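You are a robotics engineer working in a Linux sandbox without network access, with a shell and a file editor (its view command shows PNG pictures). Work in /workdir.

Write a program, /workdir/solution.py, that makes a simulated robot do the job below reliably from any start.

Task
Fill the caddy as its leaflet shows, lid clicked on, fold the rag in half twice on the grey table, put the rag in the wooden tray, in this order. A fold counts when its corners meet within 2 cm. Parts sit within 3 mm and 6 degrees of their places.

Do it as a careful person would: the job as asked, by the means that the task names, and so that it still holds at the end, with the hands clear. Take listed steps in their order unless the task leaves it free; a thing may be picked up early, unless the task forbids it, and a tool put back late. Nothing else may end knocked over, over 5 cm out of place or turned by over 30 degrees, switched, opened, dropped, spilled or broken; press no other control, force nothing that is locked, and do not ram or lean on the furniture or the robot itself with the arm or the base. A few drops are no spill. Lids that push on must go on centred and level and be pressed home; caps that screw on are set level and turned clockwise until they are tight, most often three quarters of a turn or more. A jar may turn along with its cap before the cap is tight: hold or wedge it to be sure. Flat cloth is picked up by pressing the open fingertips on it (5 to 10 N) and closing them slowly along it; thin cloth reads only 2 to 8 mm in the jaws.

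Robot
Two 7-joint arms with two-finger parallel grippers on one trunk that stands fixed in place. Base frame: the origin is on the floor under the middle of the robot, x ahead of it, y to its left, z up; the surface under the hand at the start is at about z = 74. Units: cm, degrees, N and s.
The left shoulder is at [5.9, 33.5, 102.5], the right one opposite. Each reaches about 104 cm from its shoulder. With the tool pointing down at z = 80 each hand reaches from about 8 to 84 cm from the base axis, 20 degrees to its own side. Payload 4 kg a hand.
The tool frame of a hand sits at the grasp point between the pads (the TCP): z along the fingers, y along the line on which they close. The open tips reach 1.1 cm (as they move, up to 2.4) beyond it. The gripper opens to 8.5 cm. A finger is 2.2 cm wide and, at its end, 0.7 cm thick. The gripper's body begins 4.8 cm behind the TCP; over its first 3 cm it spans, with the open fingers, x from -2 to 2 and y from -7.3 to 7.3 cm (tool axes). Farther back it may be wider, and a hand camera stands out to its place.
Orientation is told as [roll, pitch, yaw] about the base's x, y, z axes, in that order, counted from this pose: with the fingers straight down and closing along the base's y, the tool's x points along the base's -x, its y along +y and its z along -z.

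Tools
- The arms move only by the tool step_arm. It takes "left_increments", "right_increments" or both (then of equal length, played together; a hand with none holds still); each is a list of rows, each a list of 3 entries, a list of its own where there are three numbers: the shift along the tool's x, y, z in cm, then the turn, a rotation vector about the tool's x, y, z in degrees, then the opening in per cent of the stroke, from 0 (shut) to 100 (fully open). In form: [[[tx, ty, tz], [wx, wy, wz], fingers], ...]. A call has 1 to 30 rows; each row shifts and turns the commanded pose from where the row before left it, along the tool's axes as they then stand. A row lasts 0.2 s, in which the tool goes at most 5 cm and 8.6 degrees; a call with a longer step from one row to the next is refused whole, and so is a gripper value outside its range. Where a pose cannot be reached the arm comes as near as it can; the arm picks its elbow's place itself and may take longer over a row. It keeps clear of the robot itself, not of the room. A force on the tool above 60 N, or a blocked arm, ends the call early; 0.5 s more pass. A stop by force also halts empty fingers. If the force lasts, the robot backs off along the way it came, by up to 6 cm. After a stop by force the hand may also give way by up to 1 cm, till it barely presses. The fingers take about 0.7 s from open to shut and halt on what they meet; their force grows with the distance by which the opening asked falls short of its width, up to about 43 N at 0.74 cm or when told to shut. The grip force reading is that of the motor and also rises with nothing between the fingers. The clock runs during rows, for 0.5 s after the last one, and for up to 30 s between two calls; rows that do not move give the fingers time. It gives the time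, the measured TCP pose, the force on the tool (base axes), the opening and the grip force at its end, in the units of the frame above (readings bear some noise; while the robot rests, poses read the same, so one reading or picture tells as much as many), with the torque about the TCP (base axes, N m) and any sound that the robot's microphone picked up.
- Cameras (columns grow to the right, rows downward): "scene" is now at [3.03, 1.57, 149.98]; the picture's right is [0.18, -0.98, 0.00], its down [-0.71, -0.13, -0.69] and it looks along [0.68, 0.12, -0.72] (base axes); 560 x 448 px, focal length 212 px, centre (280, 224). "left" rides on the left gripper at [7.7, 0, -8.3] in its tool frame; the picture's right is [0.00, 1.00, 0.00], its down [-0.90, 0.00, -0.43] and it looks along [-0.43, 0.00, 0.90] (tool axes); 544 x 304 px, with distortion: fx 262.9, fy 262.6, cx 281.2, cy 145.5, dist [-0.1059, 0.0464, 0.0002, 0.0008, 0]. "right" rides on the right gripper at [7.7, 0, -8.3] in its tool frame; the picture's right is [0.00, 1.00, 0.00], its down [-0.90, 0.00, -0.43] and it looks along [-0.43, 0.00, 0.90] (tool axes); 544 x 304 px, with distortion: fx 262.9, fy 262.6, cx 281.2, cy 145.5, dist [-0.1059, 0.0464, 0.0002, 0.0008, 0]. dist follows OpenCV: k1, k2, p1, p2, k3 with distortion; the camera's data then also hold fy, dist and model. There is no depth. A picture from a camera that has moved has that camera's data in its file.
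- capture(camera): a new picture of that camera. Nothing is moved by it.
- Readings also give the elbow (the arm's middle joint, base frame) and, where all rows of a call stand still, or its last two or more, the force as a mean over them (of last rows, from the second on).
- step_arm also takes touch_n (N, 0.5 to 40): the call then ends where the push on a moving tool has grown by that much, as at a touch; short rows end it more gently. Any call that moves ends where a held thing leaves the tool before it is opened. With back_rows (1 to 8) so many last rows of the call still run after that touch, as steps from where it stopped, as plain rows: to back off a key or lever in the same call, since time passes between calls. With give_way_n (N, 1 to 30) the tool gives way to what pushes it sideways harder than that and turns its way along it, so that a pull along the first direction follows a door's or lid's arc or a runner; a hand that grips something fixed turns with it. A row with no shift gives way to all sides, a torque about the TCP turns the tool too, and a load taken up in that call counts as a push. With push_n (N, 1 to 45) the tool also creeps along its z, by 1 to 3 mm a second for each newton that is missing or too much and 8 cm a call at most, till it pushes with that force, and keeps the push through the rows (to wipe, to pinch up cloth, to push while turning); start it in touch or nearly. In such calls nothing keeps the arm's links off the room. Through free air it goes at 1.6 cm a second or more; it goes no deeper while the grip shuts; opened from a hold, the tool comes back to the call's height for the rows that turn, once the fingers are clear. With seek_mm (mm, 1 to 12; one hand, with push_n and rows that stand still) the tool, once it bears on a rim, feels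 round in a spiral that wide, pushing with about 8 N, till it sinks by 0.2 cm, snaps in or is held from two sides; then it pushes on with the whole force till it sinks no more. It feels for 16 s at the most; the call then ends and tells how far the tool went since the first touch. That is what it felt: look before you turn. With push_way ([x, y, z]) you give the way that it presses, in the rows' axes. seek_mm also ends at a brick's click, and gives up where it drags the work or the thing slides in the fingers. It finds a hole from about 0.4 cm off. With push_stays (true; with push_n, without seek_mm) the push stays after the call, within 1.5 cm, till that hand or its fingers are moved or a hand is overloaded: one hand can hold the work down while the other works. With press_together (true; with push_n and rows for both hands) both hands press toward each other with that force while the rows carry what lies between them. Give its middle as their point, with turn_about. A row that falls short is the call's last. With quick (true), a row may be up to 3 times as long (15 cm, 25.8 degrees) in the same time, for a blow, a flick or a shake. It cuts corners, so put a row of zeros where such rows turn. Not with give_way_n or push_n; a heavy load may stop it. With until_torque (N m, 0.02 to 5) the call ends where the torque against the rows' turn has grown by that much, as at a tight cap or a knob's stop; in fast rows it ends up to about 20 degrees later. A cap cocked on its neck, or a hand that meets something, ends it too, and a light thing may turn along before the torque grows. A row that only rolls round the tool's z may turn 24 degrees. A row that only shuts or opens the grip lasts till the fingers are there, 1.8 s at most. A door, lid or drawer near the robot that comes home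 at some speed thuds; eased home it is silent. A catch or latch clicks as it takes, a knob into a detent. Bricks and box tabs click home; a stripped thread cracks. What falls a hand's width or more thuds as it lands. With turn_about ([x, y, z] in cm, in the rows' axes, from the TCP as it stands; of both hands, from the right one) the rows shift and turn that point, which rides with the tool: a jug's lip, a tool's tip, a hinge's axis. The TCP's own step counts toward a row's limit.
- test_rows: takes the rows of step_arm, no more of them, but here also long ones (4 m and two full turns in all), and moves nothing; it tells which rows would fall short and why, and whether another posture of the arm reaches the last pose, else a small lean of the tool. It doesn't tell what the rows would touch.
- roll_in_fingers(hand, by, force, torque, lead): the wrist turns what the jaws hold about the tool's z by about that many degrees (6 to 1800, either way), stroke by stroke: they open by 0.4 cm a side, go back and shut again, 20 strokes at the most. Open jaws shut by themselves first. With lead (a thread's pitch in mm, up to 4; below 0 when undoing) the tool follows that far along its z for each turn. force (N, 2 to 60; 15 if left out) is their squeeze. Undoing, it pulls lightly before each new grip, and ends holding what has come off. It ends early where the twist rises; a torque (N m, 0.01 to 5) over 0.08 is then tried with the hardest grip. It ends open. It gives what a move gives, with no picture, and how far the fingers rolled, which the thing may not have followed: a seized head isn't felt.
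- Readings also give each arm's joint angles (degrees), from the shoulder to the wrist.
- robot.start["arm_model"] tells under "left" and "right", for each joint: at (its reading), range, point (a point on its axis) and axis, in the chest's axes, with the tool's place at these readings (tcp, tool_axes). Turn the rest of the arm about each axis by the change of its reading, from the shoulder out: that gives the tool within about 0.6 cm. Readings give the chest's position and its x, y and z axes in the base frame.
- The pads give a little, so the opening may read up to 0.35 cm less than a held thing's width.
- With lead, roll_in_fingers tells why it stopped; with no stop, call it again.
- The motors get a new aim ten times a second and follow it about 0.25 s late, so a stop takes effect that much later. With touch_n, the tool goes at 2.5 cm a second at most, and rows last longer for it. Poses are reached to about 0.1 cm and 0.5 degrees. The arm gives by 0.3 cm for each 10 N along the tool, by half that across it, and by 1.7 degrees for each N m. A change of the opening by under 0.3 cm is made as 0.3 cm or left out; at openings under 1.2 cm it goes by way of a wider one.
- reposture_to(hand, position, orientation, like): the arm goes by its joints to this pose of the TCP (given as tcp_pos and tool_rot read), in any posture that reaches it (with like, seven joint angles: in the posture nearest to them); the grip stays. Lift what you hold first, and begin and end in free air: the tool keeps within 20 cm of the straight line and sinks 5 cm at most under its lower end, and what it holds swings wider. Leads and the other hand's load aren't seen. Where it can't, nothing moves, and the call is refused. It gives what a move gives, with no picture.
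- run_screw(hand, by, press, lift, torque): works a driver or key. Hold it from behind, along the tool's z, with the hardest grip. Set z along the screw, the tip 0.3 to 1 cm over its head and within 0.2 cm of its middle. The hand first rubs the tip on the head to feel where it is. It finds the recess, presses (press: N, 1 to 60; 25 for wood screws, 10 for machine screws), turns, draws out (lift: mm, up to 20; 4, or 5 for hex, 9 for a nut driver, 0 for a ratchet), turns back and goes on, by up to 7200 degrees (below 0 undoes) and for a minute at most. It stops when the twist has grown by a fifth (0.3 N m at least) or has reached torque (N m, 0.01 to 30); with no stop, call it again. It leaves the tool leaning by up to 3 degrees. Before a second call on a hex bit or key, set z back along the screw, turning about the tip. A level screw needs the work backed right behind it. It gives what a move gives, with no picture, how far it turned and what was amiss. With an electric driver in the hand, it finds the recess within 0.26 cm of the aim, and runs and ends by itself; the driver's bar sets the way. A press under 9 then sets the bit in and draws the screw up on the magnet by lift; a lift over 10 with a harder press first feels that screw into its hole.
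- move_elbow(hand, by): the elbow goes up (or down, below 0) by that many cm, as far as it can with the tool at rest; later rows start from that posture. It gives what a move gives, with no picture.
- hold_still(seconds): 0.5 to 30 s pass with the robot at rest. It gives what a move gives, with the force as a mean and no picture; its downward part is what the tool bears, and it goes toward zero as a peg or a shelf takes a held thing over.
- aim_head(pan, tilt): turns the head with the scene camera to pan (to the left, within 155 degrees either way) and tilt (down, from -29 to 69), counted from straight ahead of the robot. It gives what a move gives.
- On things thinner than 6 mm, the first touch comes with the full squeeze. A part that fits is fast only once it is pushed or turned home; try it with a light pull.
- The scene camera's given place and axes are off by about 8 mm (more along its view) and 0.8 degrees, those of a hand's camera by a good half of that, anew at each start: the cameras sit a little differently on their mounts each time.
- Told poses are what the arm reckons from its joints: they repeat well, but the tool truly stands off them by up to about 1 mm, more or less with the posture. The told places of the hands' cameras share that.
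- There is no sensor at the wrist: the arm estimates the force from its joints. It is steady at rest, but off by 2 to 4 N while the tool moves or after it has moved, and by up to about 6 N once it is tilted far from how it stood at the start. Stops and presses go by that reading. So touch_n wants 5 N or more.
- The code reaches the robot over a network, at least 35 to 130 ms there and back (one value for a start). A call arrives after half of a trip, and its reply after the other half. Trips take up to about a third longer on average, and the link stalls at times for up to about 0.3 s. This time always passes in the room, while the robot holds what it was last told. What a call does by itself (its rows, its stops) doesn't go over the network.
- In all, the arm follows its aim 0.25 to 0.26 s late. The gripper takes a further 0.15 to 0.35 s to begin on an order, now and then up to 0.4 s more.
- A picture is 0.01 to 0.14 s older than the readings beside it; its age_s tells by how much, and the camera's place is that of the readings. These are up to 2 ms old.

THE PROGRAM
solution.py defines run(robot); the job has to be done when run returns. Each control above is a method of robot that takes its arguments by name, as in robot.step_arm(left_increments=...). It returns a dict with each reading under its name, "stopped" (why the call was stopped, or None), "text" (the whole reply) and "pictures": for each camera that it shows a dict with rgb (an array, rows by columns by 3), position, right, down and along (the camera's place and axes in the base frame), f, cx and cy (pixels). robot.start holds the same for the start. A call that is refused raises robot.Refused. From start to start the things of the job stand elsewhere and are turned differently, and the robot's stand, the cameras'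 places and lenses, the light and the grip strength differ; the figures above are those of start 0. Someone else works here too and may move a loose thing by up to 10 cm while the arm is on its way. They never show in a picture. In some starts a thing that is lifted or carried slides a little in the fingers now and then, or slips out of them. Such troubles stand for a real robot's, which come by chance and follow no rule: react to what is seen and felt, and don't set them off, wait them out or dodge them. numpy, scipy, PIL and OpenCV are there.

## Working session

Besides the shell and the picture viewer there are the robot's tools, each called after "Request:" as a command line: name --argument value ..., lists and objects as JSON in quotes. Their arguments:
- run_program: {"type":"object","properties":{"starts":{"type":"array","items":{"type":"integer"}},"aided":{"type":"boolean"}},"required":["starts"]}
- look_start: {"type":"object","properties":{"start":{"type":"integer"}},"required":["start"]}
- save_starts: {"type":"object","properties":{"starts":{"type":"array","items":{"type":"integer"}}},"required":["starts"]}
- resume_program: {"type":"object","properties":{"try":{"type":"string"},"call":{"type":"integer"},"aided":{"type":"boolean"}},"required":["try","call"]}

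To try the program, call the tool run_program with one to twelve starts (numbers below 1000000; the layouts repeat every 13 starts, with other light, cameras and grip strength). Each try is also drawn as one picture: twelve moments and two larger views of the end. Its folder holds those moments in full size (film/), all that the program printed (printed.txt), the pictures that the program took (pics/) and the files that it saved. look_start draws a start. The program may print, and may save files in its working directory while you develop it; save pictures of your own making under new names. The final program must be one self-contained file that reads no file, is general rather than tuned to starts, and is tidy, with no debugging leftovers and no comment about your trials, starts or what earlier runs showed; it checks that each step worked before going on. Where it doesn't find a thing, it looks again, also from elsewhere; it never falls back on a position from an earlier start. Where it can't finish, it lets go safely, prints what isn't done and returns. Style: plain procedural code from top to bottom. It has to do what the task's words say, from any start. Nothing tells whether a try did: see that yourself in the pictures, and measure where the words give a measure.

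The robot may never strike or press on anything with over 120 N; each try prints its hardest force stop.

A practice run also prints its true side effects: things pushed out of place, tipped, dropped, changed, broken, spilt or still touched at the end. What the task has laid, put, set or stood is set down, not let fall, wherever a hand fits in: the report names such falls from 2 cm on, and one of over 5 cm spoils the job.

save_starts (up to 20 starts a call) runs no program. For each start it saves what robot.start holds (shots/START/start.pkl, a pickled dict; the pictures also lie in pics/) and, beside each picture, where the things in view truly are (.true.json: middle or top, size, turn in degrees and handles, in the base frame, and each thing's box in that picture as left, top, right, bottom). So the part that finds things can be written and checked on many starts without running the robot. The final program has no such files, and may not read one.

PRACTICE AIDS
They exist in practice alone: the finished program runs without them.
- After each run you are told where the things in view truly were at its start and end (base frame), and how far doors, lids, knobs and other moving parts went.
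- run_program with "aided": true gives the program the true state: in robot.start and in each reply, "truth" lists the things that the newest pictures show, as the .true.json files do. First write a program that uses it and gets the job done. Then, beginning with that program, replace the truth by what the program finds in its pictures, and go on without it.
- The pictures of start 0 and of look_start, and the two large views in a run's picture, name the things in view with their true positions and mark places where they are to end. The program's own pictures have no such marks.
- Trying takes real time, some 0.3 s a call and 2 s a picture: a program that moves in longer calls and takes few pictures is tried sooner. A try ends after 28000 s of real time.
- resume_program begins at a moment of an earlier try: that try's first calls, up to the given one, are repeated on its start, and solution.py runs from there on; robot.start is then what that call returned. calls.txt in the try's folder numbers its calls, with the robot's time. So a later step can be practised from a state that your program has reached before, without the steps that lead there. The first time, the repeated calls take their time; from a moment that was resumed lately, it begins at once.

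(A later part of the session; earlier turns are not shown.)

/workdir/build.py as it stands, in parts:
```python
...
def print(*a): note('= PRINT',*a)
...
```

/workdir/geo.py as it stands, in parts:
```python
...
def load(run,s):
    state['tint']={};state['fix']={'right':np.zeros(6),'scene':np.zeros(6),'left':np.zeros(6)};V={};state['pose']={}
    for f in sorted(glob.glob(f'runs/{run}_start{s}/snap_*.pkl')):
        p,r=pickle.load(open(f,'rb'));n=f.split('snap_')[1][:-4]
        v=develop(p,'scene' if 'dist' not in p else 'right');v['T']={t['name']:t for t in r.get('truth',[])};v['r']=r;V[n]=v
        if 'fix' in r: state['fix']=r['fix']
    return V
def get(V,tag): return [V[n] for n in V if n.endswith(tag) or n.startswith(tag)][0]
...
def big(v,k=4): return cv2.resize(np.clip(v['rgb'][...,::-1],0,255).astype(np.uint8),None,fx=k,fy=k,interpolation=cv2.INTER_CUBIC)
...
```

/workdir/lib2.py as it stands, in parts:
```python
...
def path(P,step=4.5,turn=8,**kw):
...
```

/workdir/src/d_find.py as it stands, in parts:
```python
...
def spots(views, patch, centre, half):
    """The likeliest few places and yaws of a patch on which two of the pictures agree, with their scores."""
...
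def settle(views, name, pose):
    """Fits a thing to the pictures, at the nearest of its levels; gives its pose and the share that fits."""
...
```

```bash
cd /workdir && cat lib2.py && echo ------- && cat cl6.py
```

```text
import numpy as np, cv2, pickle, time, builtins
from scipy.spatial.transform import Rotation as Rot
np.set_printoptions(precision=1,suppress=True,linewidth=200)
R0=np.diag([-1.,1,-1]); UP=np.array([0,0,1.])
S={}; CMD={}
class Abort(Exception): pass
def print(*a):
    with open('log.txt','a') as f: builtins.print(*a,file=f)
def rot(r=0,p=0,y=0): return Rot.from_euler('xyz',[r,p,y],degrees=True).as_matrix()@R0
def down(y): return rot(0,0,y)
def about(ax,deg): return Rot.from_rotvec(np.array(ax)*np.radians(deg)).as_matrix()
def pose(h): return np.array(S['r'][h+'_tcp_pos']),rot(*S['r'][h+'_tool_rot'])
def sync(h): CMD[h]=pose(h)
def begin(robot):
    S['r']=robot.start; S['robot']=robot
    for h in ('left','right'): sync(h)
def extra(): return [l[:110] for l in S['r']['text'].split('\n') if l and not l.startswith(('clock','left_','right_','chest','head pan','left joints','right joints','stops so'))]
def show(tag,hs=('left','right'),J=False):
    r=S['r']
    s=f"  {tag} t={r['clock']}"
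    for h in hs:
        s+=f" | {h[0]} {r[h+'_tcp_pos']} {r[h+'_tool_rot']} F{r[h+'_wrist_force']} w{r[h+'_width']} {r[h+'_finger_force']}"
        if J: s+=f" J{np.round(r[h+'_joint angles']).astype(int).tolist()} e{np.round(r[h+'_elbow']).astype(int).tolist()}"
    print(s.replace(', ',' '),extra() or '')
def path(P,step=4.5,turn=8,**kw):
    robot=S['robot']
    cur={h:CMD[h] for h in P}; rows={h:[] for h in P}
    for k in range(len(next(iter(P.values())))):
        n=1
        for h in P:
            n=max(n,int(np.ceil(np.linalg.norm(np.array(P[h][k][0])-cur[h][0])/step)),int(np.ceil(np.degrees(Rot.from_matrix(cur[h][1].T@P[h][k][1]).magnitude())/turn)))
        for h in P:
            p1,Rb,g=P[h][k];p1=np.array(p1,float);p0,R=cur[h]
            rv=Rot.from_matrix(R.T@Rb).as_rotvec()
            for i in range(n):
                rows[h].append([(R.T@(p1-p0)/n).tolist(),np.degrees(rv/n).tolist(),float(g)])
                R=R@Rot.from_rotvec(rv/n).as_matrix()
            cur[h]=(p1,Rb)
    n=len(next(iter(rows.values())))
    for i in range(0,n,30):
        S['r']=robot.step_arm(**{h+'_increments':rows[h][i:i+30] for h in P},**kw)
        if S['r']['stopped'] or 'out of reach' in S['r']['text']:
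            if 'touch_n' not in kw:
                print('!!',S['r']['stopped'],extra());show('!!',J=True)
                if not S.get('goon'): raise Abort()
            break
    for h in P:
        CMD[h]=cur[h]
        if S['r']['stopped'] or 'push_n' in kw or np.linalg.norm(pose(h)[0]-cur[h][0])>.35: sync(h)
    return S['r']
def still(G,**kw):
    S['r']=S['robot'].step_arm(**{h+'_increments':[[[0,0,0],[0,0,0],float(g)] for g in G[h]] for h in G},**kw)
    if 'push_n' in kw or S['r']['stopped']:
        for h in G:
            p,R=pose(h); CMD[h]=(p-UP*0.03*max(0,S['r'][h+'_wrist_force'][2]),CMD[h][1])
    return S['r']
def azi(h,p):
    s=1 if h=='left' else -1
    return -s*np.degrees(np.arctan2(p[1]-33.5*s,p[0]-6))
def home(h,p,yaw):
    s=1 if h=='left' else -1
    q1=azi(h,p);q7=s*(180-yaw)-q1
    S['r']=S['robot'].reposture_to(hand=h,position=list(map(float,p)),orientation=[0,0,float((yaw+180)%360-180)],like=[q1,15,0,100,0,65,float(np.clip(q7,-170,170))])
    CMD[h]=(np.array(p,float),down(yaw))
def yawof(h):
    s=1 if h=='left' else -1
    est=180-s*(S['r'][h+'_joint angles'][6]+azi(h,CMD[h][0]))
    y=np.degrees(np.arctan2(-CMD[h][1][0,1],CMD[h][1][1,1]))
    return est+(y-est+180)%360-180
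def go(T,**kw):
    y0={h:yawof(h) for h in T};n=max(1,*[int(np.ceil(abs(T[h][1]-y0[h])/90)) for h in T])
    return path({h:[(CMD[h][0]+(np.array(T[h][0])-CMD[h][0])*(i+1)/n,down(y0[h]+(T[h][1]-y0[h])*(i+1)/n),T[h][2]) for i in range(n)] for h in T},**kw)
def snap(c,name=None):
    r=S['robot'].capture(camera=c)
    p=r['pictures'][c]
    S['T']={t['name']:t for t in r.get('truth',[])}
    if name: pickle.dump((p,{k:v for k,v in r.items() if k!='pictures'}),open(f'snap_{name}.pkl','wb'))
    return p
def gaps(c): return [round(float(np.linalg.norm(c[i]-c[j])),1) for i,j in ((0,3),(1,2),(0,1),(3,2),(0,2),(1,3))]
def rag(c='left',tag=''):
    snap(c)
    t=S['T'].get('rag')
    if t is None: snap('scene'); t=S['T']['rag']
    c=np.array(t['own_corners'])
    print('  rag',tag,str(t['own_corners']).replace(', ',' '),'top',t['top_z'],t['lies_open'],gaps(c))
    S['open']=t['lies_open'];S['top']=t['top_z']
    return c
def ext(w): return float(np.interp(w,[0,1.73,3.44,5.12,6.84,8.52],[2.42,2.44,2.33,2.08,1.68,1.09]))
def pct(w): return float(np.clip(w/8.52*100,0,100))
def W(h): return S['r'][h+'_width']
def pinch(hs,w,n=7,rows=12):
    g=pct(w)
    still({h:[g]*4 for h in hs},push_n=n);show('push',hs)
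    still({h:list(np.linspace(g,0,rows))+[0,0] for h in hs},push_n=n);show('shut',hs)
def frame(v):
    v=np.array([v[0],v[1],0]);v/=np.linalg.norm(v);return v,np.array([-v[1],v[0],0]),np.degrees(np.arctan2(v[1],v[0]))
def tcp(tip,R,w=0):
    z=R[:,2];s=np.linalg.norm(z[:2])
    return tip-z*ext(w)+UP*1.1*s
def which(robot):
    T={t['name']:t for t in robot.start['truth']}
    c=np.array(T['rag']['own_corners'])
    L=[440,403,405,409,348,311,304,368,-1,397,325,291,407];k=int(round(c[0,0]*10))
    return (L.index(k) if k in L else 8),c,T
-------
EX=np.array([1.,0,0]);EY=np.array([0,1.,0]);HS=('left','right')
SH={'left':np.array([5.9,33.5,102.5]),'right':np.array([5.9,-33.5,102.5])}
def fit(h,p,R,lo=25.5,hi=69):
    for i in range(120):
        v=p-33.3*R[:,2]-SH[h];d=np.linalg.norm(v)
        if lo<=d<=hi: break
        ax=np.cross(R[:,2],v);R=about(ax/np.linalg.norm(ax),.5 if d>hi else -.5)@R
    return R
def tip(h):
    return CMD[h][0]+2.42*CMD[h][1][:,2]
def T_(h,p,R,g=0):
    p=np.array(p,float);R=fit(h,p,R);return (p-2.42*R[:,2],R,g)
def run_(st,L,**kw):
    q=[st(*x) for x in L];path({h:[k[h] for k in q] for h in q[0]},**kw)
def f1E(c,edge,yc,d=3.3,th=75,il=2.3,tl=15,tr=0):
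    ex,ey,a=frame(c[3]-c[0]+c[2]-c[1]);c[:,2]=74
    home('left',[45,20,100],a+90);home('right',[45,-22,100],a+270)
    R={'left':down(a+90),'right':down(a+270)}
    G={'left':(c[0]+c[3])/2-il*ey-.1*ex,'right':(c[1]+c[2])/2+3*ey-.1*ex}
    ws=grab(G,R,4.5);C=c.mean(0)-.1*ex
    Z=about(UP,th);F=np.array([edge-d,yc,0])+Z@[13.5,-18.1,0];y=F[1]-9
    P=F-Z@[4,0,0]
    def st(x,y,z,t,f):
        Q=about(UP,t-a);return {h:T_(h,np.array([x,y,74+z])+Q@(G[h]-C),Q@about(ey,f*(tl if h=='left' else tr))@R[h]) for h in G}
    run_(st,[(C[0]-4,C[1],9,a,0),(edge-2,y,16,0,0)],step=3)
    run_(st,[(edge-2,y,11,0,0),(edge+6,y,9,th*.3,0),(edge+12,y+1.5,7.5,th*.7,.3),(P[0],P[1],4.5,th,.7),(F[0],F[1],1.2,th,1)],step=2);show('laid',J=True)
    h='right';still({h:[28]*3})
    path({h:[(CMD[h][0]+UP*3,CMD[h][1],28)]},step=1)
    path({h:[(CMD[h][0]+UP*12-[6,8,0],CMD[h][1],28)]})
    c=rag('left')
    print('= fold1E',ws,Z.T@(c[0]-c[3]),Z.T@(c[1]-c[2]),S['top'],'corner',c[0]-[edge,yc,74],c[3]-[edge,yc,74])
    return c
def pad(L,R,w,n=UP,g=None):
    y=R[:,1]*np.sign(R[:,1]@n)
    return (np.array(L,float)-ext(w)*R[:,2]+y*w/2,R,pct(w if g is None else g))
def held(c,idx,h):
    p,R=pose(h);t=p+2.42*R[:,2]
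    return ' '.join(str(R.T@(c[i]-t)) for i in idx)
def scoop(x,y,tau=48,w=8,low=-2.6,top=.2):
    h='right';Rf=lambda t:about(EX,t)@down(180)
    R=fit(h,np.array([x,y,74.]),Rf(tau),25)
    go({h:([x+12,y-12,96],180,pct(w))})
    path({h:[pad((x+2,y-6,86),Rf(20),w),pad((x,y-5,77),Rf(32),w),pad((x,y-4.5,74+low),Rf(38),w)]});show('down',[h],J=True)
    path({h:[pad((x,y-.5,74+low),R,w)]},step=2);snap(h)
    path({h:[pad((x,y-.5,73),R,w),pad((x,y,74+top),R,w)]},step=.8);show('scooped',[h],J=True);snap(h)
    ws=[8,7,6,5,4,3,2.3,1.6,1,.5,0,0,0]
    path({h:[pad((x,y,74+top),R,ws[i],UP,ws[min(i+1,12)]) for i in range(13)]});show('shut',[h])
    return W(h)
def let_go(back,up=(.3,3)):
    L=tip('right');R=CMD['right'][1];pl=CMD['left']
    path({'right':[pad(L,R,w,UP,g) for w,g in((0,.8),(.8,1.6),(1.6,2.4),(2.4,2.4),(2.4,2.4))],'left':[(pl[0],pl[1],28)]*5})
    path({'right':[pad(L+back*2.5+up[0]*UP,R,2.4),pad(L+back*4.5+up[1]*UP,R,2.4)],'left':[(pl[0]+UP*2,pl[1],28),(pl[0]+UP*5,pl[1],28)]},step=.8)
    return L
def rep(tag,u,cam='right'):
    c=rag(cam);print('= '+tag,rel(c,u),'MAX',max(gaps(c)),S['top'],S['open']);return c
def f2F(c,edge,ye,tau=48,b=2,xg=2.2,th=75,hc=15,reach=21.5):
    P=(c[0]+c[3])/2;P[2]=74
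    w=scoop(edge-xg,P[1]+b,tau);c=rag('right');o=f'= grip {w} {held(c,(0,3),"right")}'
    TR=tip('right');TR[2]=74;D=tip('left')-TR;D[2]=0
    Z=about(UP,th);u=Z@-EY;nv=Z@EX;O=np.array([edge,ye,74.]);B=np.array([u,nv,UP])
    def st(s,z,ta,lean,n=0):
        p=O+s*u+n*nv+z*UP
        return {'right':T_('right',p,about(EX,ta)@down(180)),'left':T_('left',p+D,Z@about(EX,-lean)@about(EY,12)@down(90))}
    s0,n0,_=B@(TR-O)
    run_(st,[(s0,3,tau,0,n0),(s0+1,14,40,5,n0),(-3,35,30,10)],step=3);show('up',J=True)
    c=rag('right');f=lambda c,i:' '.join(str(B@(c[k]-O)) for k in i)
    print(o,'up',[W(h) for h in HS],held(c,(0,3),'right'),'tail',f(c,(1,2)))
    run_(st,[(-3,22,30,10),(8,hc+2,30,0),(reach,hc,30,0)],step=2.5);show('combed',J=True)
    c=rag('right');snap('left');snap('scene');print('= combed',f(c,(1,2)))
    E=B@((c[1]+c[2])/2-O);bu,bn,_=B@(TR-P)
    r=16-bu;sf=E[0]+bu+r;n=E[1]+bn
    run_(st,[(sf-r*np.sin(t),1.1+(r-.5)*np.cos(t),30+15*t/1.57,5*t/1.57,n) for t in np.radians([10,30,50,70,82,90])],step=1.5);show('laid',J=True)
    c=rag('right');print('= laid',f(c,(0,1,2,3)),'b %.1f %.1f'%(bu,bn));snap('left')
    L=let_go(-EY)
    path({'right':[T_('right',L-EY*12+16*UP+8*EX,down(180),28)],'left':[(CMD['left'][0]+UP*14+8*EX,down(90+th),28)]})
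    c=rep('FOLD',u);snap('left')
    return c
def slide(c,edge,th=75,d=3.3,n=5):
    Z=about(UP,th);u=Z@-EY;nv=Z@EX;P=c.mean(0);P[2]=74;h='left';R=down(90+th);G=P+5*u+6.5*nv
    dx=edge-d-P[0]
    path({h:[(G+UP*10,R,90),(G+UP*2.8,R,90)]});still({h:[90]*8},push_n=n);show('press',[h])
    path({h:[(CMD[h][0]+dx*EX,R,90)]},step=.6,push_n=n);show('slid',[h])
    path({h:[(CMD[h][0]+UP*14,R,90)]})
    c=rep('slid',u,'left');print('=   at',c.mean(0)-P-[dx,0,0])
    return c
def transfer(c,edge,T,th=75,tau=48,b=2,xg=2.2,w=5,th3=82):
    Z=about(UP,th);u=Z@-EY;nv=Z@EX;P=c.mean(0);P[2]=74
    G={'left':P+15.8*u+2.6*nv};R={'left':about(u,-10)@down(180+th)}
    go({'left':(G['left']+10*nv+20*UP,180+th,pct(w))})
    ws=scoop(edge-xg,P[1]+b,tau);c=rag('right');o=f'= grip {ws} {held(c,range(4),"right")}'
    ws=grab(G,R,w);snap('left')
    TR=tip('right');TR[2]=74;D=G['left']-TR-.7*u
    t=np.array(T['wooden tray'].get('top') or T['wooden tray']['centre']);Z3=about(UP,th3);u3=Z3@-EY;n3=Z3@EX;F=t-7*u3-5*n3;F[2]=74
    def st(p,z,tt,ta,lean):
        Q=about(UP,tt-th);p=p+z*UP
        return {'right':T_('right',p,about(EX,ta)@down(180)),'left':T_('left',p+Q@D,about(EX,lean)@Q@R['left'])}
    run_(st,[(TR,3,th,tau,0),(TR+2*EX+5*EY,10,th,45,5),(TR+6*EX+9*EY,19,th3,40,10)],step=2.5);show('lifted',J=True)
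    c=rag('right');snap('scene');print(o,ws,'up',[W(h) for h in HS],held(c,range(4),'right'))
    run_(st,[(F+14*n3,19,th3,55,20),(F+14*n3,14,th3,60,20),(F+10*n3,10,th3,55,20),(F+4*n3,5,th3,45,15),(F,1.7,th3,35,10)],step=2);show('in',J=True)
    rep('in',u3);snap('left')
    back=-CMD['right'][1][:,2]*[1,1,0];L=let_go(back/np.linalg.norm(back)*.7,(1.5,5))
    path({'right':[T_('right',L-EY*20+18*UP,about(EX,20)@down(180),28)],'left':[(CMD['left'][0]+UP*14,CMD['left'][1],28)]})
    c=rep('TRAY',u3,'left');snap('right')
    return c
```

```bash
cd /workdir && cat cl2.py | head -60 && echo ------- && cat cl8.py && echo ------- && cat cl9.py && cat geo.py build.py mock2.py lg.sh ed.py x2.py
```

```text
def grab(G,R,w,n=7,tag=''):
    g=pct(w)
    path({h:[(tcp(G[h],R[h],w)+12*UP,R[h],g),(tcp(G[h],R[h],w)+1*UP,R[h],g)] for h in G});show('above',list(G),J=True)
    pinch(list(G),w,n)
    return [W(h) for h in G]
def f1A(c,edge):
    ex,ey,a=frame(c[3]-c[0]+c[2]-c[1]);c[:,2]=74
    home('left',[45,20,100],a+270);home('right',[45,-22,100],a+90)
    R={'left':down(a-90),'right':down(a+90)}
    G={'left':(c[0]+c[3])/2-3*ey-.1*ex,'right':(c[1]+c[2])/2+3*ey-.1*ex}
    ws=grab(G,R,4.5)
    arc(G,R,ex,[(-4,9,0),(-20,16,0)],step=2)
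    arc(G,R,ex,[(-20,11,0),(-12,9,0),(-3,5,15),(1,1.2,20)],step=1.5);show('laid',J=True)
    release(list(G));c=rag('left')
    print('= fold1A',ws,c[0]-c[3],c[1]-c[2],S['top'])
    return c
def f1B(c,edge,io=3.5,ic=2.5,t=18,w=4.5):
    ex,ey,a=frame(c[3]-c[0]+c[2]-c[1]);c[:,2]=74
    home('left',[45,20,100],a+180);home('right',[40,-22,100],a+180)
    G={'left':(c[2]+c[3])/2-ic*ex,'right':(c[1]+c[0])/2+io*ex}
    R={'left':about(ey,-t)@down(a+180),'right':about(ey,-6)@down(a+180)}
    path({h:[(tcp(G[h],R[h],w)+16*UP-4*ex,R[h],pct(w))] for h in G})
    ws=grab(G,R,w)
    G={h:G[h]-1*ex for h in G}
    arc(G,R,ey,[(-4,9,0),(-14,19,0)],step=2);show('lift',J=True)
    c=rag('left');print('= hang1',rel(c,ey),'z %.1f'%(c[:,2].mean()-93))
    arc(G,R,ey,[(-6,14,0),(2,7,10),(9,1.2,20)],step=1.5);show('laid',J=True)
    release(list(G));c=rag('left')
    print('= fold1B',ws,c[0]-c[1],c[3]-c[2],S['top'])
    return c
def comb(G,R,C,edge,T,L,yc,tilt=20,low=10):
    carry(G,R,C,[(edge-3,yc,L+1,T,0)],step=2,turn=5);show('out',J=True)
    carry(G,R,C,[(edge-3,yc,low,T,0),(edge+6,yc,low-2,T,0),(edge+L-3,yc,4.5,T,tilt*.7),(edge+L+3,yc,1.2,T,tilt)],step=1.5);show('laid',J=True)
    f=np.array([1.,0,0])
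    c=rag('left','laid');print('= laid',rel(c,f),max(gaps(c)))
    release(list(G))
    c=rag('left','end');print('= end ',rel(c,f),'MAX',max(gaps(c)),'top',S['top'],S['open'],'at',c.mean(0)-[edge,yc,74])
    return c
def f2A(c,edge,yc,w=5,io=1,ic=2.3):
    e=c[0]+c[3]-c[1]-c[2];ex,ey,a=frame([e[1],-e[0]]);m=c.mean(0);m[2]=74
    R={'left':about(ey,7)@down(a+180),'right':about(ey,-16)@down(a+180)}
    G={'right':m+io*ex,'left':m+(14.6-ic)*ex};g=pct(w)
    go({'right':(G['right']-14*ey-8*ex+22*UP,a+180,g),'left':(G['left']+10*ey+22*UP,a+180,g)})
    path({h:[(tcp(G[h],R[h],w)+18*UP+(10 if h=='left' else -14)*ey,R[h],g)] for h in G})
    ws=grab(G,R,w);C=(G['left']+G['right'])/2;S['axis']=ex
    carry(G,R,C,[(C[0],C[1],4,0,0)],step=.7);carry(G,R,C,[(C[0],C[1],19,0,0)],step=2)
    c=rag('left','hang');print('= hang',ws,[W(h) for h in G],rel(c,-ey),'z %.1f'%(c[:,2].mean()-93))
    return comb(G,R,C,edge,90-a,18,yc)
def f2B(c,edge,yc,w=5,io=2.5,ic=2.5):
    ex,ey,a=frame(c[3]-c[0]+c[2]-c[1]);m=c.mean(0);m[2]=74
    G={'right':m+io*ey,'left':m+(17.6-ic)*ey};g=pct(w)
    R={'left':about(ex,-6)@down(a-90),'right':about(ex,6)@down(a+90)}
    go({'right':(G['right']-12*ey+22*UP,a+90,g),'left':(G['left']+10*ey+22*UP,a+270,g)})
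    ws=grab(G,R,w);C=(G['left']+G['right'])/2;S['axis']=ey
    carry(G,R,C,[(C[0],C[1],4,0,0)],step=.7);carry(G,R,C,[(C[0],C[1],16,0,0)],step=2)
    c=rag('left','hang');print('= hang',ws,[W(h) for h in G],rel(c,ex),'z %.1f'%(c[:,2].mean()-90))
    return comb(G,R,C,edge,-a,15,yc)
def views(m):
    go({'right':([35,-30,105],90,50)})
    go({'left':(m+[0,0,22],180,100)});snap('left','top')
-------
def scoop(x,y,tau=45,w=8,low=-3.0,top=0.):
    h='right';Rf=lambda t:about(EX,t)@down(180)
    while np.linalg.norm(np.array([x,y-.5,74.])-33.3*Rf(tau)[:,2]-SH[h])<24.6: tau-=1
    R=Rf(tau)
    go({h:([x+10,y-10,96],180,pct(w))})
    path({h:[pad((x-.5,y-5,86),Rf(20),w),pad((x-.5,y-4.5,79),Rf(28),w)]})
    path({h:[pad((x-.3,y-4.5,76),Rf(tau-13),w),pad((x-.2,y-4,74+low),Rf(tau-9),w)]},step=1.5);show('down',[h],J=True)
    path({h:[pad((x,y-.5,74+low),R,w),pad((x,y-.5,73),R,w),pad((x,y,74+top),R,w)]},step=1);show('scooped',[h],J=True);snap(h)
    ws=[8,7,6,5,4,3,2.3,1.6,1,.5,0,0,0]
    path({h:[pad((x,y,74+top),R,ws[i],UP,ws[min(i+1,12)]) for i in range(13)]});show('shut',[h])
    return W(h),tau
def f2H(c,edge,ye,b=2,xg=2.8,th=75,th2=88,hc=15,reach=22.5,off=.2,r=15.3):
    P=(c[0]+c[3])/2;P[2]=74
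    w,tau=scoop(edge-xg,P[1]+b);c=rag('right');o=f'= grip {w} {tau} {held(c,(0,3),"right")}'
    TR=tip('right');TR[2]=74;D=about(UP,th2-th)@(tip('left')-TR);D[2]=0
    Z=about(UP,th2);u=Z@-EY;nv=Z@EX;O=np.array([edge,ye,74.]);B=np.array([u,nv,UP]);du,dn,_=B@D;dn-=.6
    def st(s,z,ta,lean,al,n=0,t=th2):
        p=O+s*u+n*nv+z*UP;al=np.radians(al)
        return {'right':T_('right',p,about(EX,ta)@down(180)),'left':T_('left',p+about(UP,t-th2)@(dn*nv+du*(np.cos(al)*u-np.sin(al)*UP)),about(UP,t)@about(EX,-lean)@about(EY,12)@down(90))}
    s0,n0,_=B@(TR-O)
    run_(st,[(s0,3,tau,0,0,n0,th),(s0+1,14,40,5,40,n0,th),(-3,30,30,10,80,2),(-6,36,30,10,80,2)],step=3);show('up',J=True)
    c=rag('right');f=lambda c,i:' '.join(str(B@(c[k]-O)) for k in i)
    print(o,'up',[W(h) for h in HS],held(c,(0,3),'right'),'tail',f(c,(1,2)),'D %.1f %.1f'%(du,dn))
    run_(st,[(-6,22,30,10,80,2),(0,hc+3,30,5,90,2),(10,hc,30,0,100,2),(reach,hc,30,0,100,2)],step=2.5);show('combed',J=True)
    c=rag('right');snap('scene');o='= combed '+f(c,(1,2))
    E=B@((c[1]+c[2])/2-O);bu=.7;bn=3.0
    sf=E[0]+bu+off+r+.5
    A=lambda L:[(sf-r*np.sin(t),1.2+(r-.8)*np.cos(t),30+(tau-30)*t/1.57,5*t/1.57,80*np.cos(t),2+(E[1]+bn-2)*min(1,t)) for t in np.radians(L)]
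    run_(st,A([10,30,50]),step=1.5);c=rag('right');o+=' mid '+f(c,(1,2))
    run_(st,A([70,82]),step=1.5);c=rag('right');o+=' low '+f(c,(1,2))
    q=A([90])[0];run_(st,[(q[0]-.5,)+q[1:]],step=.8);show('laid',J=True)
    c=rag('right');print(o,'\n= laid',f(c,(0,1,2,3)))
    L=let_go(-EY)
    path({'right':[T_('right',L-EY*12+16*UP+8*EX,down(180),28)],'left':[(CMD['left'][0]+UP*14+8*EX,down(90+th2),28)]})
    c=rep('FOLD',u);print('=  ',f(c,(0,1,2,3)));snap('left')
    return c
def slide(c,edge,yt,th=88,d=3.3,n=5):
    Z=about(UP,th);u=Z@-EY;nv=Z@EX;P=c.mean(0);P[2]=74;h='left';R=down(90+th);G=P+5*u+6.5*nv
    m=np.array([edge-d-P[0],yt-P[1],0])
    path({h:[(G+UP*10,R,90),(G+UP*2.8,R,90)]});still({h:[90]*8},push_n=n);show('press',[h])
    path({h:[(CMD[h][0]+m,R,90)]},step=.6,push_n=n);show('slid',[h])
    path({h:[(CMD[h][0]+UP*14,R,90)]})
    c=rep('slid',u,'left');print('=   at',c.mean(0)-P-m)
    return c
def transfer(c,edge,T,th=88,b=2,xg=2.8,w=5,inner=14.3):
    Z=about(UP,th);u=Z@-EY;nv=Z@EX;P=c.mean(0);P[0]-=74-P[2];P[2]=74;h='left'
    G=P+(inner+w/2)*u+2.6*nv;R=about(u,-8)@down(180+th)
    go({h:(G+10*nv+20*UP,180+th,pct(w))})
    ws,tau=scoop(edge-xg,P[1]+b);c=rag('right');o=f'= grip {ws} {tau} {held(c,range(4),"right")}'
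    g=pct(w)
    path({h:[(tcp(G,R,w)+12*UP,R,g),(tcp(G,R,w)+1.5*UP,R,g)]});still({h:[g]*8},push_n=6);show('push');snap('left')
    p=CMD[h][0]
    path({h:[(p-u*(w-x)/2,R,pct(max(0,x-.4))) for x in list(np.linspace(w,.6,12))+[.6,.6]]},push_n=6);still({h:[0,0]});show('shut');snap('left')
    c=rag('right');o+=f' pinch {W(h)} {held(c,range(4),"right")}'
    TR=tip('right');TR[2]=74;D=tip('left')-TR-.8*u;D[2]=0
    t=np.array(T['wooden tray'].get('top') or T['wooden tray']['centre']);F=t-7.5*u-4.5*nv;F[2]=74
    def st(p,z,ta,lean):
        p=p+z*UP
        return {'right':T_('right',p,about(EX,ta)@down(180)),'left':T_('left',p+D,about(EX,lean)@R)}
    run_(st,[(TR,3,tau,0),(TR+2*EX+5*EY,10,45,5),(TR+6*EX+9*EY,19,40,10)],step=2.5);show('lifted',J=True)
    c=rag('right');snap('scene');print(o,'\n=   up',[W(h) for h in HS],held(c,range(4),'right'))
    run_(st,[(F+14*nv,19,55,20),(F+14*nv,14,60,20),(F+10*nv,10,55,20),(F+4*nv,5,45,15),(F,1.7,35,10)],step=2);show('in',J=True)
    rep('in',u);snap('left')
    back=-CMD['right'][1][:,2]*[1,1,0];L=let_go(back/np.linalg.norm(back)*.7,(1.5,5))
    path({'right':[T_('right',L-EY*20+18*UP,about(EX,20)@down(180),28)],'left':[(CMD['left'][0]+UP*14,CMD['left'][1],28)]})
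    c=rep('TRAY',u,'left');snap('right')
    return c
-------
def f2I(c,edge,ye,b=2,xg=2.8,th=75,th2=88,hc=15,reach=22.5,off=.8,slack=.25,dz=0,bn=2.9):
    P=(c[0]+c[3])/2;P[2]=74
    w,tau=scoop(edge-xg,P[1]+b);c=rag('right');o=f'= grip {w} {tau} {held(c,(0,3),"right")}'
    TR=tip('right');TR[2]=74;D=about(UP,th2-th)@(tip('left')-TR);D[2]=0
    Z=about(UP,th2);u=Z@-EY;nv=Z@EX;O=np.array([edge,ye,74.]);B=np.array([u,nv,UP]);du,dn,_=B@D;dn-=slack
    def st(s,z,ta,lean,dz,n=0,t=th2):
        p=O+s*u+n*nv+z*UP
        return {'right':T_('right',p,about(EX,ta)@down(180)),'left':T_('left',p+about(UP,t-th2)@(dn*nv+du*u)+dz*UP,about(UP,t)@about(EX,-lean)@about(EY,12)@down(90))}
    s0,n0,_=B@(TR-O)
    run_(st,[(s0,3,tau,0,0,n0,th),(s0+1,14,40,5,dz,n0,th),(-3,30,30,10,dz),(-6,36,30,10,dz)],step=3);show('up',J=True)
    c=rag('right');f=lambda c,i:' '.join(str(B@(c[k]-O)) for k in i);d=lambda c:B@(c[1]-c[2])
    o+=f" F{S['r']['right_wrist_force'][1]} up {d(c)}"
    run_(st,[(-6,22,30,10,dz),(0,hc+3,30,5,dz),(10,hc,30,0,dz),(reach,hc,30,0,dz)],step=2.5);show('combed',J=True)
    c=rag('right');snap('scene');E=B@((c[1]+c[2])/2-O);o+=f' combed {d(c)} E{E[:2]}'
    m=lambda c:(B@((c[1]+c[2])/2-O)-E)[:2];tp=lambda c:(B@((c[0]+c[3])/2-O)-E)[:2]
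    n=E[1]+bn;t=th2-np.degrees((E[1]+bn)/34)*0
    run_(st,[(E[0]+s,z,ta,le,q,n*k) for s,z,ta,le,q,k in [(14.5,14.2,33,0,0,.2),(10,11.8,37,2,0,.5),(6,7.8,40,4,.3,.8),(3.2,3.5,tau,5,.8,1)]],step=1.5)
    c=rag('right');o+=f'\n=    tail moved {m(c)}'
    run_(st,[(E[0]+off+.9,1.9,tau,5,1.2,n),(E[0]+off,1.6,tau,5,1.2,n),(E[0]+off,1.2,tau,5,.8,n)],step=.7);show('laid',J=True)
    c=rag('right');o+=f' {m(c)} top {tp(c)}'
    L=let_go(-EY)
    path({'right':[T_('right',L-EY*12+16*UP+8*EX,down(180),28)],'left':[(CMD['left'][0]+UP*14+8*EX,down(90+th2),28)]})
    c=rag('right');snap('left');print(o,'free',m(c),tp(c),'ERR',tp(c)-m(c),'03',(B@(c[0]-c[3]))[:2],'12',d(c)[:2],'MAX',max(gaps(c)))
    return c
import pickle,glob,sys
exec(''.join(open('src/'+f).read() for f in ('a_head.py','b_motion.py','c_camera.py','d_find.py')))
np.set_printoptions(precision=2,suppress=True,linewidth=200)
NAMES={'caddy':'paste caddy','jar':'paste jar','lid':'jar lid','damper':'sponge damper','brush':'round brush'}
def load(run,s):
    state['tint']={};state['fix']={'right':np.zeros(6),'scene':np.zeros(6),'left':np.zeros(6)};V={};state['pose']={}
    for f in sorted(glob.glob(f'runs/{run}_start{s}/snap_*.pkl')):
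        p,r=pickle.load(open(f,'rb'));n=f.split('snap_')[1][:-4]
        v=develop(p,'scene' if 'dist' not in p else 'right');v['T']={t['name']:t for t in r.get('truth',[])};v['r']=r;V[n]=v
        if 'fix' in r: state['fix']=r['fix']
    return V
def get(V,tag): return [V[n] for n in V if n.endswith(tag) or n.startswith(tag)][0]
def tpose(t,dz=None): return np.array([*t['centre'][:2],t['centre'][2]-(t['size'][2]/2 if dz is None else dz),0,0,t['yaw']],float)
def big(v,k=4): return cv2.resize(np.clip(v['rgb'][...,::-1],0,255).astype(np.uint8),None,fx=k,fy=k,interpolation=cv2.INTER_CUBIC)
def draw(v,shape,pose,im=None,k=4,col=(0,0,255),edges=0):
    if im is None: im=big(v,k)
    pts,n=outline(v,shape,pose);px=to_pixels(v,placed(pts,pose))
    for q in px: cv2.circle(im,tuple(np.round((q+.5)*k-.5).astype(int).tolist()),1,col,-1)
    if edges:
        o=find_edges(v,px,n,shape['contrast'],edges)
        for q in (px+n*o[:,None])[np.isfinite(o)]: cv2.circle(im,tuple(np.round((q+.5)*k-.5).astype(int).tolist()),1,(0,255,0),-1)
    return im
def crop(im,v,P,w,h,k=4):
    q=to_pixels(v,np.array(P,float))*k;x=int(np.clip(q[0]-w/2,0,im.shape[1]-w));y=int(np.clip(q[1]-h/2,0,im.shape[0]-h));return im[y:y+h,x:x+w]
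import sys,glob,re
final='final' in sys.argv
fs=[f for f in sorted(glob.glob('/workdir/src/*.py')) if not(final and 'debug' in f)]
s=''.join(open(f).read() for f in fs)
if final: s=''.join(l for l in s.splitlines(True) if not l.rstrip().endswith('#dbg'))
else:
    for a in sys.argv[1:]: s+='\n'+open(a).read()
    s+='''
_run=run
def run(robot):
    import traceback
    try: _run(robot)
    except Exception as e:
        note('!! CRASH',traceback.format_exc().replace('\\n',' | ')[-700:]);builtins.print('CRASH',repr(e)[:100])
def print(*a): note('= PRINT',*a)
'''
open('/workdir/solution.py','w').write(s.rstrip()+'\n');print(len(s.splitlines()),'lines')
# dry run with perception replaced by the start's truth, to reach every line
import sys,os,random
exec(open('/workdir/mock.py').read().split('for k in sys.argv')[0])
for k in sys.argv[1:]:
    d=f'/tmp/mock_start{k}';os.makedirs(d,exist_ok=True);os.chdir(d);random.seed(int(k))
    if os.path.exists('log.txt'): os.remove('log.txt')
    m=M(int(k));G={};exec(open('/workdir/solution.py').read(),G);T={t['name']:t for t in m.truth};st=G['state']
    def tp(n):
        t=T[G['NAMES'][n]];return np.array([*t['centre'][:2],t['centre'][2]-t['size'][2]/2,0,0,t['yaw']],float)
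    G['search']=lambda v,n,c,h:tp(n);G['calibrate']=lambda v:True
    G['settle']=lambda v,n,p:(p.copy(),1);G['fit']=lambda v,s,p,f,r=0:(p.copy(),1)
    G['width']=lambda h:st['opening'][h]+(.9 if random.random()>.03 else 0)
    f=G['find_tipped'];G['find_tipped']=lambda n,p:(f(n,p),(tp(n)[:3]+[0,0,2.5],np.array(random.choice([[0,0,1.],[.6,.8,0]]))))[1]
    G['read_label']=lambda s=None:True
    o=m.step_arm
    def sa(**kw):
        r=o(**kw);r['text']='heard: snap';return r
    m.step_arm=sa;G['run'](m);print('mock ok',k,m.r['clock'],st['seated']);os.system("grep -E '^(!!|= PRINT|= stand)' log.txt | cut -c1-700 | head -8")
#!/bin/bash
for d in $(ls -d runs/$1_start* | sort -t t -k3 -n); do grep -hE '^(=|!!)' $d/log.txt | cut -c1-${2:-170}; done
def sub(f,a,b,n=1):
    f='/workdir/src/'+f;s=open(f).read();assert s.count(a)>=1,(f,a);open(f,'w').write(s.replace(a,b) if n==0 else s.replace(a,b,n))
def between(f,a,b,new):
    f='/workdir/src/'+f;s=open(f).read();i=s.index(a);j=s.index(b,i+1) if b else len(s);open(f,'w').write(s[:i]+new+s[j:])
_carry=carry;DONE=set()
def carry(name,position,axes,foot):
    k=int(os.getcwd().split('start')[-1]);rng=np.random.default_rng(k+len(name))
    if k>=64 and name not in DONE and name!='brush' and (name!='lid' or k%2):
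        DONE.add(name);p,R=tool('right');g=state['opening']['right'];yaw=attitude('right',p,R)[3]
        q=p+rng.uniform(.3,1)*(place_of(name)[:3]-p)*(1 if name=='jar' else .7);q[2]=p[2]+(4 if name=='jar' else 8)
        move({'right':[(np.r_[p[:2],q[2]],R,g),(q,R,g)]})
        q[2]=p[2]+4
        move({'right':[(q,pointing(easy_yaw('right',q)+rng.uniform(-60,60),50 if name!='lid' else 10),g)]})
        jaws(['right'],[8]*3);state['opening']['right']=8
        raise Trouble('test drop')
    return _carry(name,position,axes,foot)
```

```bash
cd /workdir && ls runs/034_start58 | tr '\n' ' ' && cat sm.py && rm -f v/a.png && python3 - <<'E'
from geo import *
ims=[]
for s in (58,61):
    V=load('034',s);ks=list(V)[-4:]
    row=[]
    for k in ks:
        im=big(V[k],1)
        im=cv2.copyMakeBorder(im,0,448-im.shape[0],0,560-im.shape[1],0)
        row.append(im)
    ims.append(np.vstack([np.hstack([row[0][:304],row[1][:304]]),np.hstack(row[2:])]))
cv2.imwrite('v/a.png',np.vstack(ims))
E
```

```text
calls.txt film film.png log.txt pics printed.txt snap_01_run.pkl snap_02_lookout_pictures.pkl snap_03_lookout_pictures.pkl snap_04_calibrate.pkl snap_05_calibrate.pkl snap_06_calibrate.pkl snap_07_read_label.pkl snap_08_read_label.pkl snap_09_hover_over.pkl snap_10_line_up.pkl snap_11_is_in_place.pkl snap_12_read_label.pkl snap_13_read_label.pkl snap_14_hover_over.pkl snap_15_line_up.pkl snap_16_is_in_place.pkl snap_17_hover_over.pkl snap_18_line_up.pkl snap_19_is_in_place.pkl snap_20_hover_over.pkl snap_21_line_up.pkl snap_22_is_in_place.pkl snap_23_hover_over.pkl snap_24_line_up.pkl snap_25_is_in_place.pkl snap_26_run.pkl snap_27_run.pkl snap_28_run.pkl snap_29_run.pkl solution.py import sys,glob,pickle,cv2
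from mont import mont
ims=[]
for a in sys.argv[4:]:
    r,s,idx=a.split(':')
    for i in idx.split(','):
        f=glob.glob(f'runs/{r}_start{s}/snap_{int(i):02d}_*.pkl')[0]
        im=pickle.load(open(f,'rb'))[0]['rgb'][...,::-1].copy();cv2.putText(im,f.split('snap_')[1][:-4],(5,16),0,.5,(0,0,255),1);ims.append(im)
mont(ims,int(sys.argv[2]),'v/'+sys.argv[1]+'.png',float(sys.argv[3]))
```

View /workdir/v/a.png

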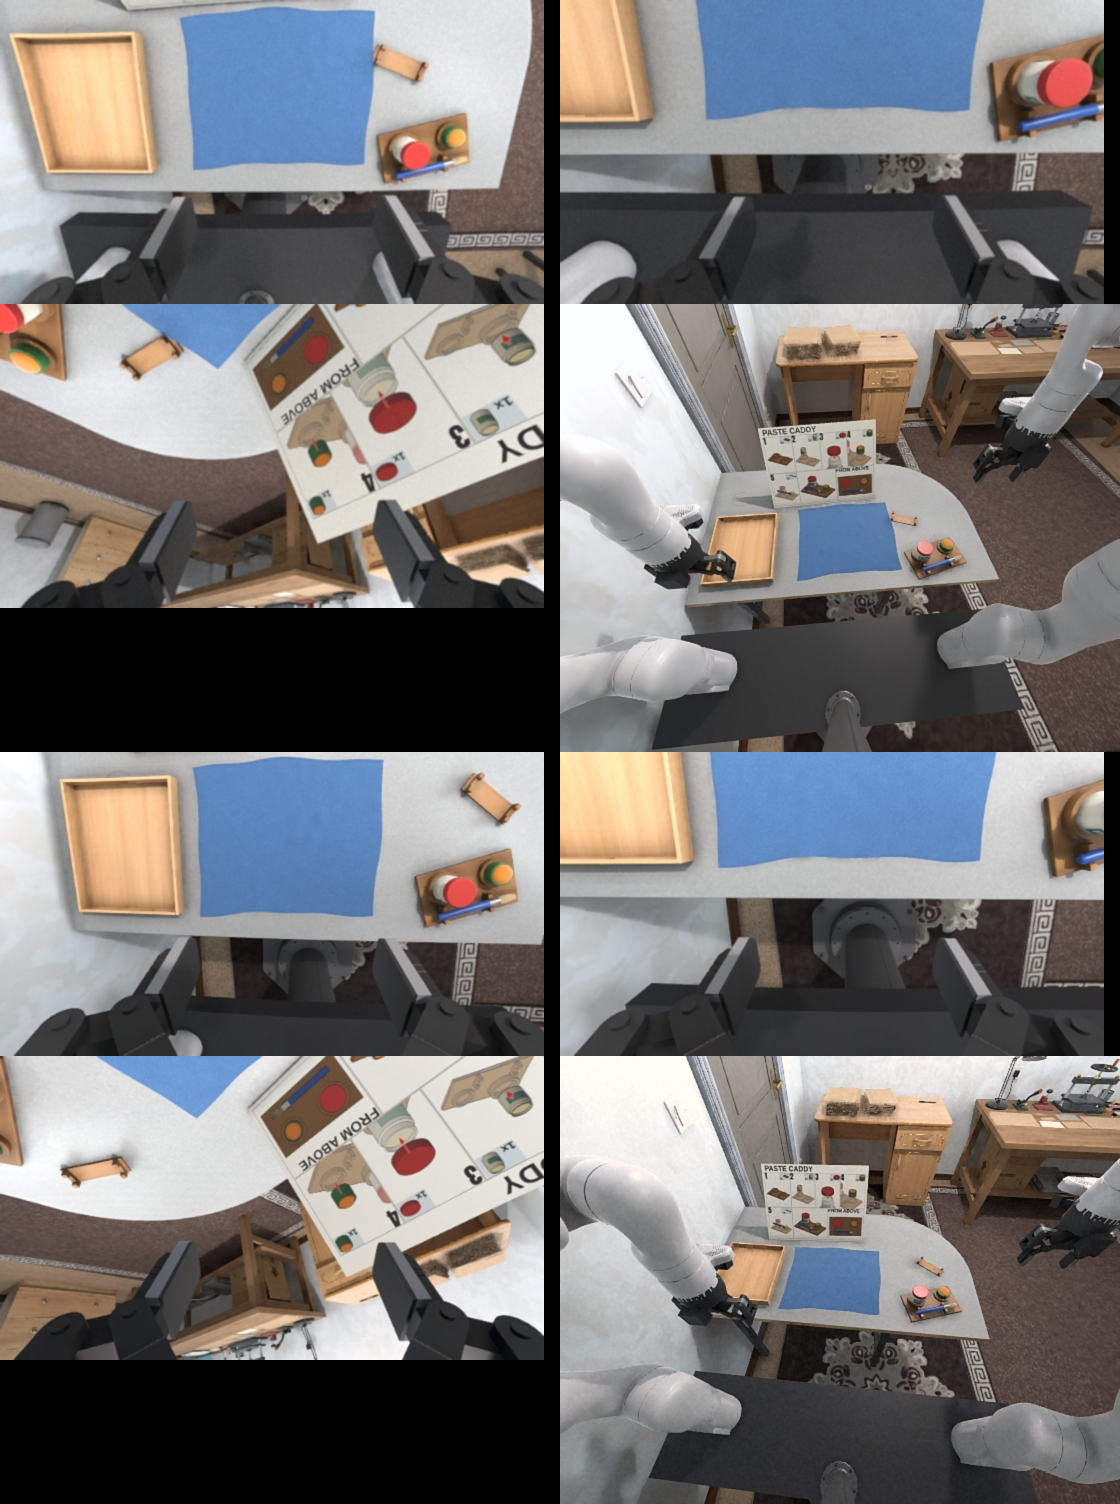

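```bash
cd /workdir && cat g16.py; ls -d runs/03[0-4]_* | tr '\n' ' '; cat > g18.py <<'E'
from geo import *
import os
from multiprocessing import Pool
def note_fit(*a): pass
def one(d):
    run,s=os.path.basename(d).split('_start');V=load(run,s)
    vs=[V[k] for k in V if 'lookout' in k or 'survey' in k][:2]
    if len(vs)<2: return d+' none'
    T={**vs[0]['T'],**vs[1]['T']};t=T.get('paste jar')
    if not t: return d+' nojar'
    c=np.array(list(V.values())[0]['T']['rag']['centre']);o=d[5:]
    for patch in (('white',4.4,None,5.6),('cream',3.6,None,5.2)):
        o+='\n   '+patch[0]
        for rough,score in spots(vs,patch,c+[6,-30,0],40):
            pose,share=settle(vs,'jar',rough);e=np.linalg.norm(pose[:2]-t['centre'][:2])
            o+=f" {'*' if e<.6 else ''}{score:.2f}/{share:.2f}"
    return o
ds=sorted(glob.glob('runs/03[2-4]_*'))
with Pool(8) as p:
    for o in p.map(one,ds): print(o.replace('\n',' '))
E
nproc; python3 g18.py
```

```text
from geo import *
import sys
def ways(name): return np.vstack([SLIDE,TURN]) if name in('caddy','brush') else SLIDE
def ev(vs,name,centre,half,T):
    o=''
    if NAMES[name] not in T: return ''
    t=tpose(T[NAMES[name]])
    for p,sc in spots(vs,SHAPES[name]['patch'],centre,half):
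        v=min(vs,key=lambda v:np.linalg.norm(to_pixels(v,p[:3])-[280,100]))
        p=right_way_round(v,name,p);q,sh=fit(vs,SHAPES[name],p,ways(name),(6,3,2) if len(vs)>1 else (12,6,3,2))
        d=np.linalg.norm((q-t)[:2]);o+=f" {'*' if d<1 else '~' if d<6 else ''}{sc*100:.0f}x{sh*100:.0f}"
    return ' |'+name[0]+o
for run,s in [('032',s) for s in range(52,64)]+[('031',40),('031',47)]:
    V=load(run,s);vs=[get(V,'02'),get(V,'03')];T={**vs[0]['T'],**vs[1]['T']};mid=np.array(get(V,'01')['T']['rag']['centre'])
    o=f'{s}'+''.join(ev(vs,n,mid+[6,-34,0],38,T) for n in NAMES)
    h=[V[n] for n in V if 'hover' in n][0];c=np.array(T['paste jar']['centre'])
    print(o,' H',ev([h],'jar',c,13,h['T']))
runs/030_start39 runs/030_start40 runs/030_start47 runs/031_start40 runs/031_start47 runs/032_start52 runs/032_start53 runs/032_start54 runs/032_start55 runs/032_start56 runs/032_start57 runs/032_start58 runs/032_start59 runs/032_start60 runs/032_start61 runs/032_start62 runs/032_start63 runs/033_start63 runs/034_start55 runs/034_start58 runs/034_start61 runs/034_start63 runs/034_start65 runs/034_start66 runs/034_start69 runs/034_start70 2
032_start52    white *0.95/0.84 0.52/0.35 0.50/0.18 0.47/0.06    cream 0.39/0.20 *0.36/0.84 0.33/0.23
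032_start53    white *0.99/0.54 0.66/0.14 0.61/0.24 0.56/0.28    cream 0.43/0.23 0.38/0.00 0.35/0.15
032_start54    white *0.85/0.77 0.67/0.10 0.58/0.29 0.54/0.39    cream 0.38/0.21
032_start55    white 0.61/0.08 0.60/0.00 0.57/0.05 *0.57/0.98    cream *0.87/0.98 0.36/0.12
032_start56    white *0.98/0.64 0.55/0.10 0.52/0.23 0.49/0.26    cream 0.37/0.13
032_start57    white *0.72/0.98 0.64/0.26 0.53/0.07 0.52/0.34    cream *1.00/0.98 0.39/0.29
032_start58    white *0.94/0.68 0.54/0.27 0.53/0.05 0.50/0.11    cream 0.41/0.16 *0.36/0.68
032_start59    white *0.84/0.39 0.59/0.00 0.59/0.37 0.58/0.26    cream 0.37/0.09
032_start60    white *0.87/0.44 0.51/0.36 0.50/0.26 0.50/0.18    cream 0.39/0.15
032_start61    white 0.89/0.51 0.62/0.31 0.59/0.09 0.54/0.28    cream 0.39/0.19
032_start62    white *0.95/0.50 0.54/0.27 0.54/0.22 0.54/0.29    cream 0.38/0.21 0.36/0.33 0.31/0.35
032_start63    white *0.94/0.86 0.55/0.00 0.52/0.28 0.51/0.13    cream *0.97/0.86 0.36/0.14
runs/033_start63 none
034_start55    white 0.63/0.14 0.57/0.00 0.56/0.06 0.55/0.00    cream *0.78/0.96 0.35/0.10
034_start58    white *0.93/0.66 0.53/0.03 0.52/0.26 0.50/0.40    cream 0.40/0.12 *0.35/0.66
034_start61    white 0.89/0.65 0.61/0.28 0.59/0.07 0.54/0.30    cream 0.38/0.16
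034_start63    white *0.94/0.85 0.54/0.27 0.51/0.24 0.50/0.11    cream *0.92/0.85 0.34/0.12
034_start65    white *0.91/0.90 0.60/0.21 0.59/0.22 0.55/0.19    cream *0.81/0.90 0.37/0.20 0.35/0.23
034_start66    white *0.88/0.72 0.70/0.05 0.46/0.18 0.45/0.11    cream 0.36/0.33 0.34/0.13
034_start69    white *0.99/0.98 0.61/0.15 0.60/0.19 0.52/0.01    cream *0.93/0.98 0.38/0.12
034_start70    white *0.94/0.72 0.61/0.08 0.58/0.13 0.46/0.37    cream 0.39/0.15
```

```bash
cd /workdir && grep -h search runs/03[2-4]*/log.txt | awk '{a[$4]=a[$4]" "$6} END{for(k in a) print k,a[k]}'; grep -h "fit.* label" runs/03[2-4]*/log.txt | awk '{printf $6" "}'; cat mock.py
```

```text
jar  0.32 0.24 0.64 0.61 0.87 0.81 0.83 0.65 0.98 0.70
lid  0.63 0.67 0.85 0.83 0.97 0.63 0.66 0.76
damper  0.91 0.90 0.93 0.92 0.90 0.92 0.93 0.90
caddy  0.95 0.88 0.74 0.89 0.95 0.96 0.95 0.99
brush  0.82 0.64 0.81 0.78 0.80 0.81 0.80 0.80
0.98 1.00 1.00 1.00 0.08 0.96 1.00 1.00 0.92 0.06 0.98 1.00 1.00 1.00 1.00 1.00 0.04 0.02 0.00 1.00 1.00 1.00 0.98 1.00 1.00 0.15 0.17 0.23 0.19 0.08 0.19 0.10 0.15 0.10 0.17 0.17 0.10 0.15 0.15 0.15 0.19 0.21 0.15 0.00 0.94 1.00 1.00 1.00 0.98 1.00 0.19 0.21 0.17 0.19 0.19 0.17 0.25 0.23 0.21 0.25 0.15 0.17 0.21 0.17 0.17 0.21 1.00 1.00 0.02 0.02 0.00 0.04 0.08 0.02 0.06 0.96 1.00 0.15 0.10 1.00 1.00 0.15 0.10 0.19 0.10 0.10 0.12 0.10 0.12 0.17 0.12 0.12 0.15 0.10 0.10 0.27 0.10 0.06 0.00 0.12 0.00 0.08 1.00 1.00 1.00 1.00 0.17 1.00 1.00 0.85 1.00 1.00 1.00 1.00 1.00 0.98 1.00 1.00 1.00 1.00 1.00 0.98 1.00 0.98 1.00 0.94 1.00 0.96 1.00 1.00 1.00 import sys,os,pickle,json,runpy,copy,numpy as np
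from scipy.spatial.transform import Rotation as Rot
R0=np.diag([-1.,1,-1])
class Refused(Exception): pass
class M:
    Refused=Refused
    def __init__(s,k):
        s.start=pickle.load(open(f'/workdir/shots/{k%13}/start.pkl','rb'))
        s.truth=json.load(open(f'/workdir/shots/{k%13}/pics/000_scene.true.json'))['things'];s.start['truth']=s.truth
        s.r=copy.deepcopy(s.start);s.r['text']='';s.r['stopped']=None
    def step_arm(s,**kw):
        n=set()
        for h in ('left','right'):
            rows=kw.get(h+'_increments')
            if rows is None: continue
            json.dumps(rows);assert 1<=len(rows)<=30;n.add(len(rows))
            p=np.array(s.r[h+'_tcp_pos']);R=Rot.from_euler('xyz',s.r[h+'_tool_rot'],degrees=True).as_matrix()@R0
            for t,w,g in rows:
                q=3 if kw.get('quick') else 1
                assert np.linalg.norm(t)<=5*q and np.linalg.norm(w)<=8.6*q and 0<=g<=100,(t,w,g)
                p=p+R@t;R=R@Rot.from_rotvec(w,degrees=True).as_matrix()
            s.r[h+'_tcp_pos']=p.round(2).tolist();s.r[h+'_tool_rot']=Rot.from_matrix(R@R0).as_euler('xyz',degrees=True).round(1).tolist();s.r[h+'_width']=round(max(.4,g*.0852),2)
        assert len(n)==1
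        s.r['clock']=round(s.r['clock']+.5+.2*n.pop(),1)
        return copy.copy(s.r)
    def reposture_to(s,hand,position,orientation,like=None):
        json.dumps([position,orientation,like]);s.r[hand+'_tcp_pos']=position;s.r[hand+'_tool_rot']=orientation
        if like: s.r[hand+'_joint angles']=like
        return copy.copy(s.r)
    def capture(s,camera): return {'pictures':s.r['pictures'],'truth':s.truth}
    def __getattr__(s,n): return lambda **kw: copy.copy(s.r)
for k in sys.argv[1:]:
    d=f'/tmp/mock_start{k}';os.makedirs(d,exist_ok=True);os.chdir(d)
    if os.path.exists('log.txt'): os.remove('log.txt')
    m=M(int(k));runpy.run_path('/workdir/solution.py')['run'](m);print('mock ok',k,m.r['clock'])
```

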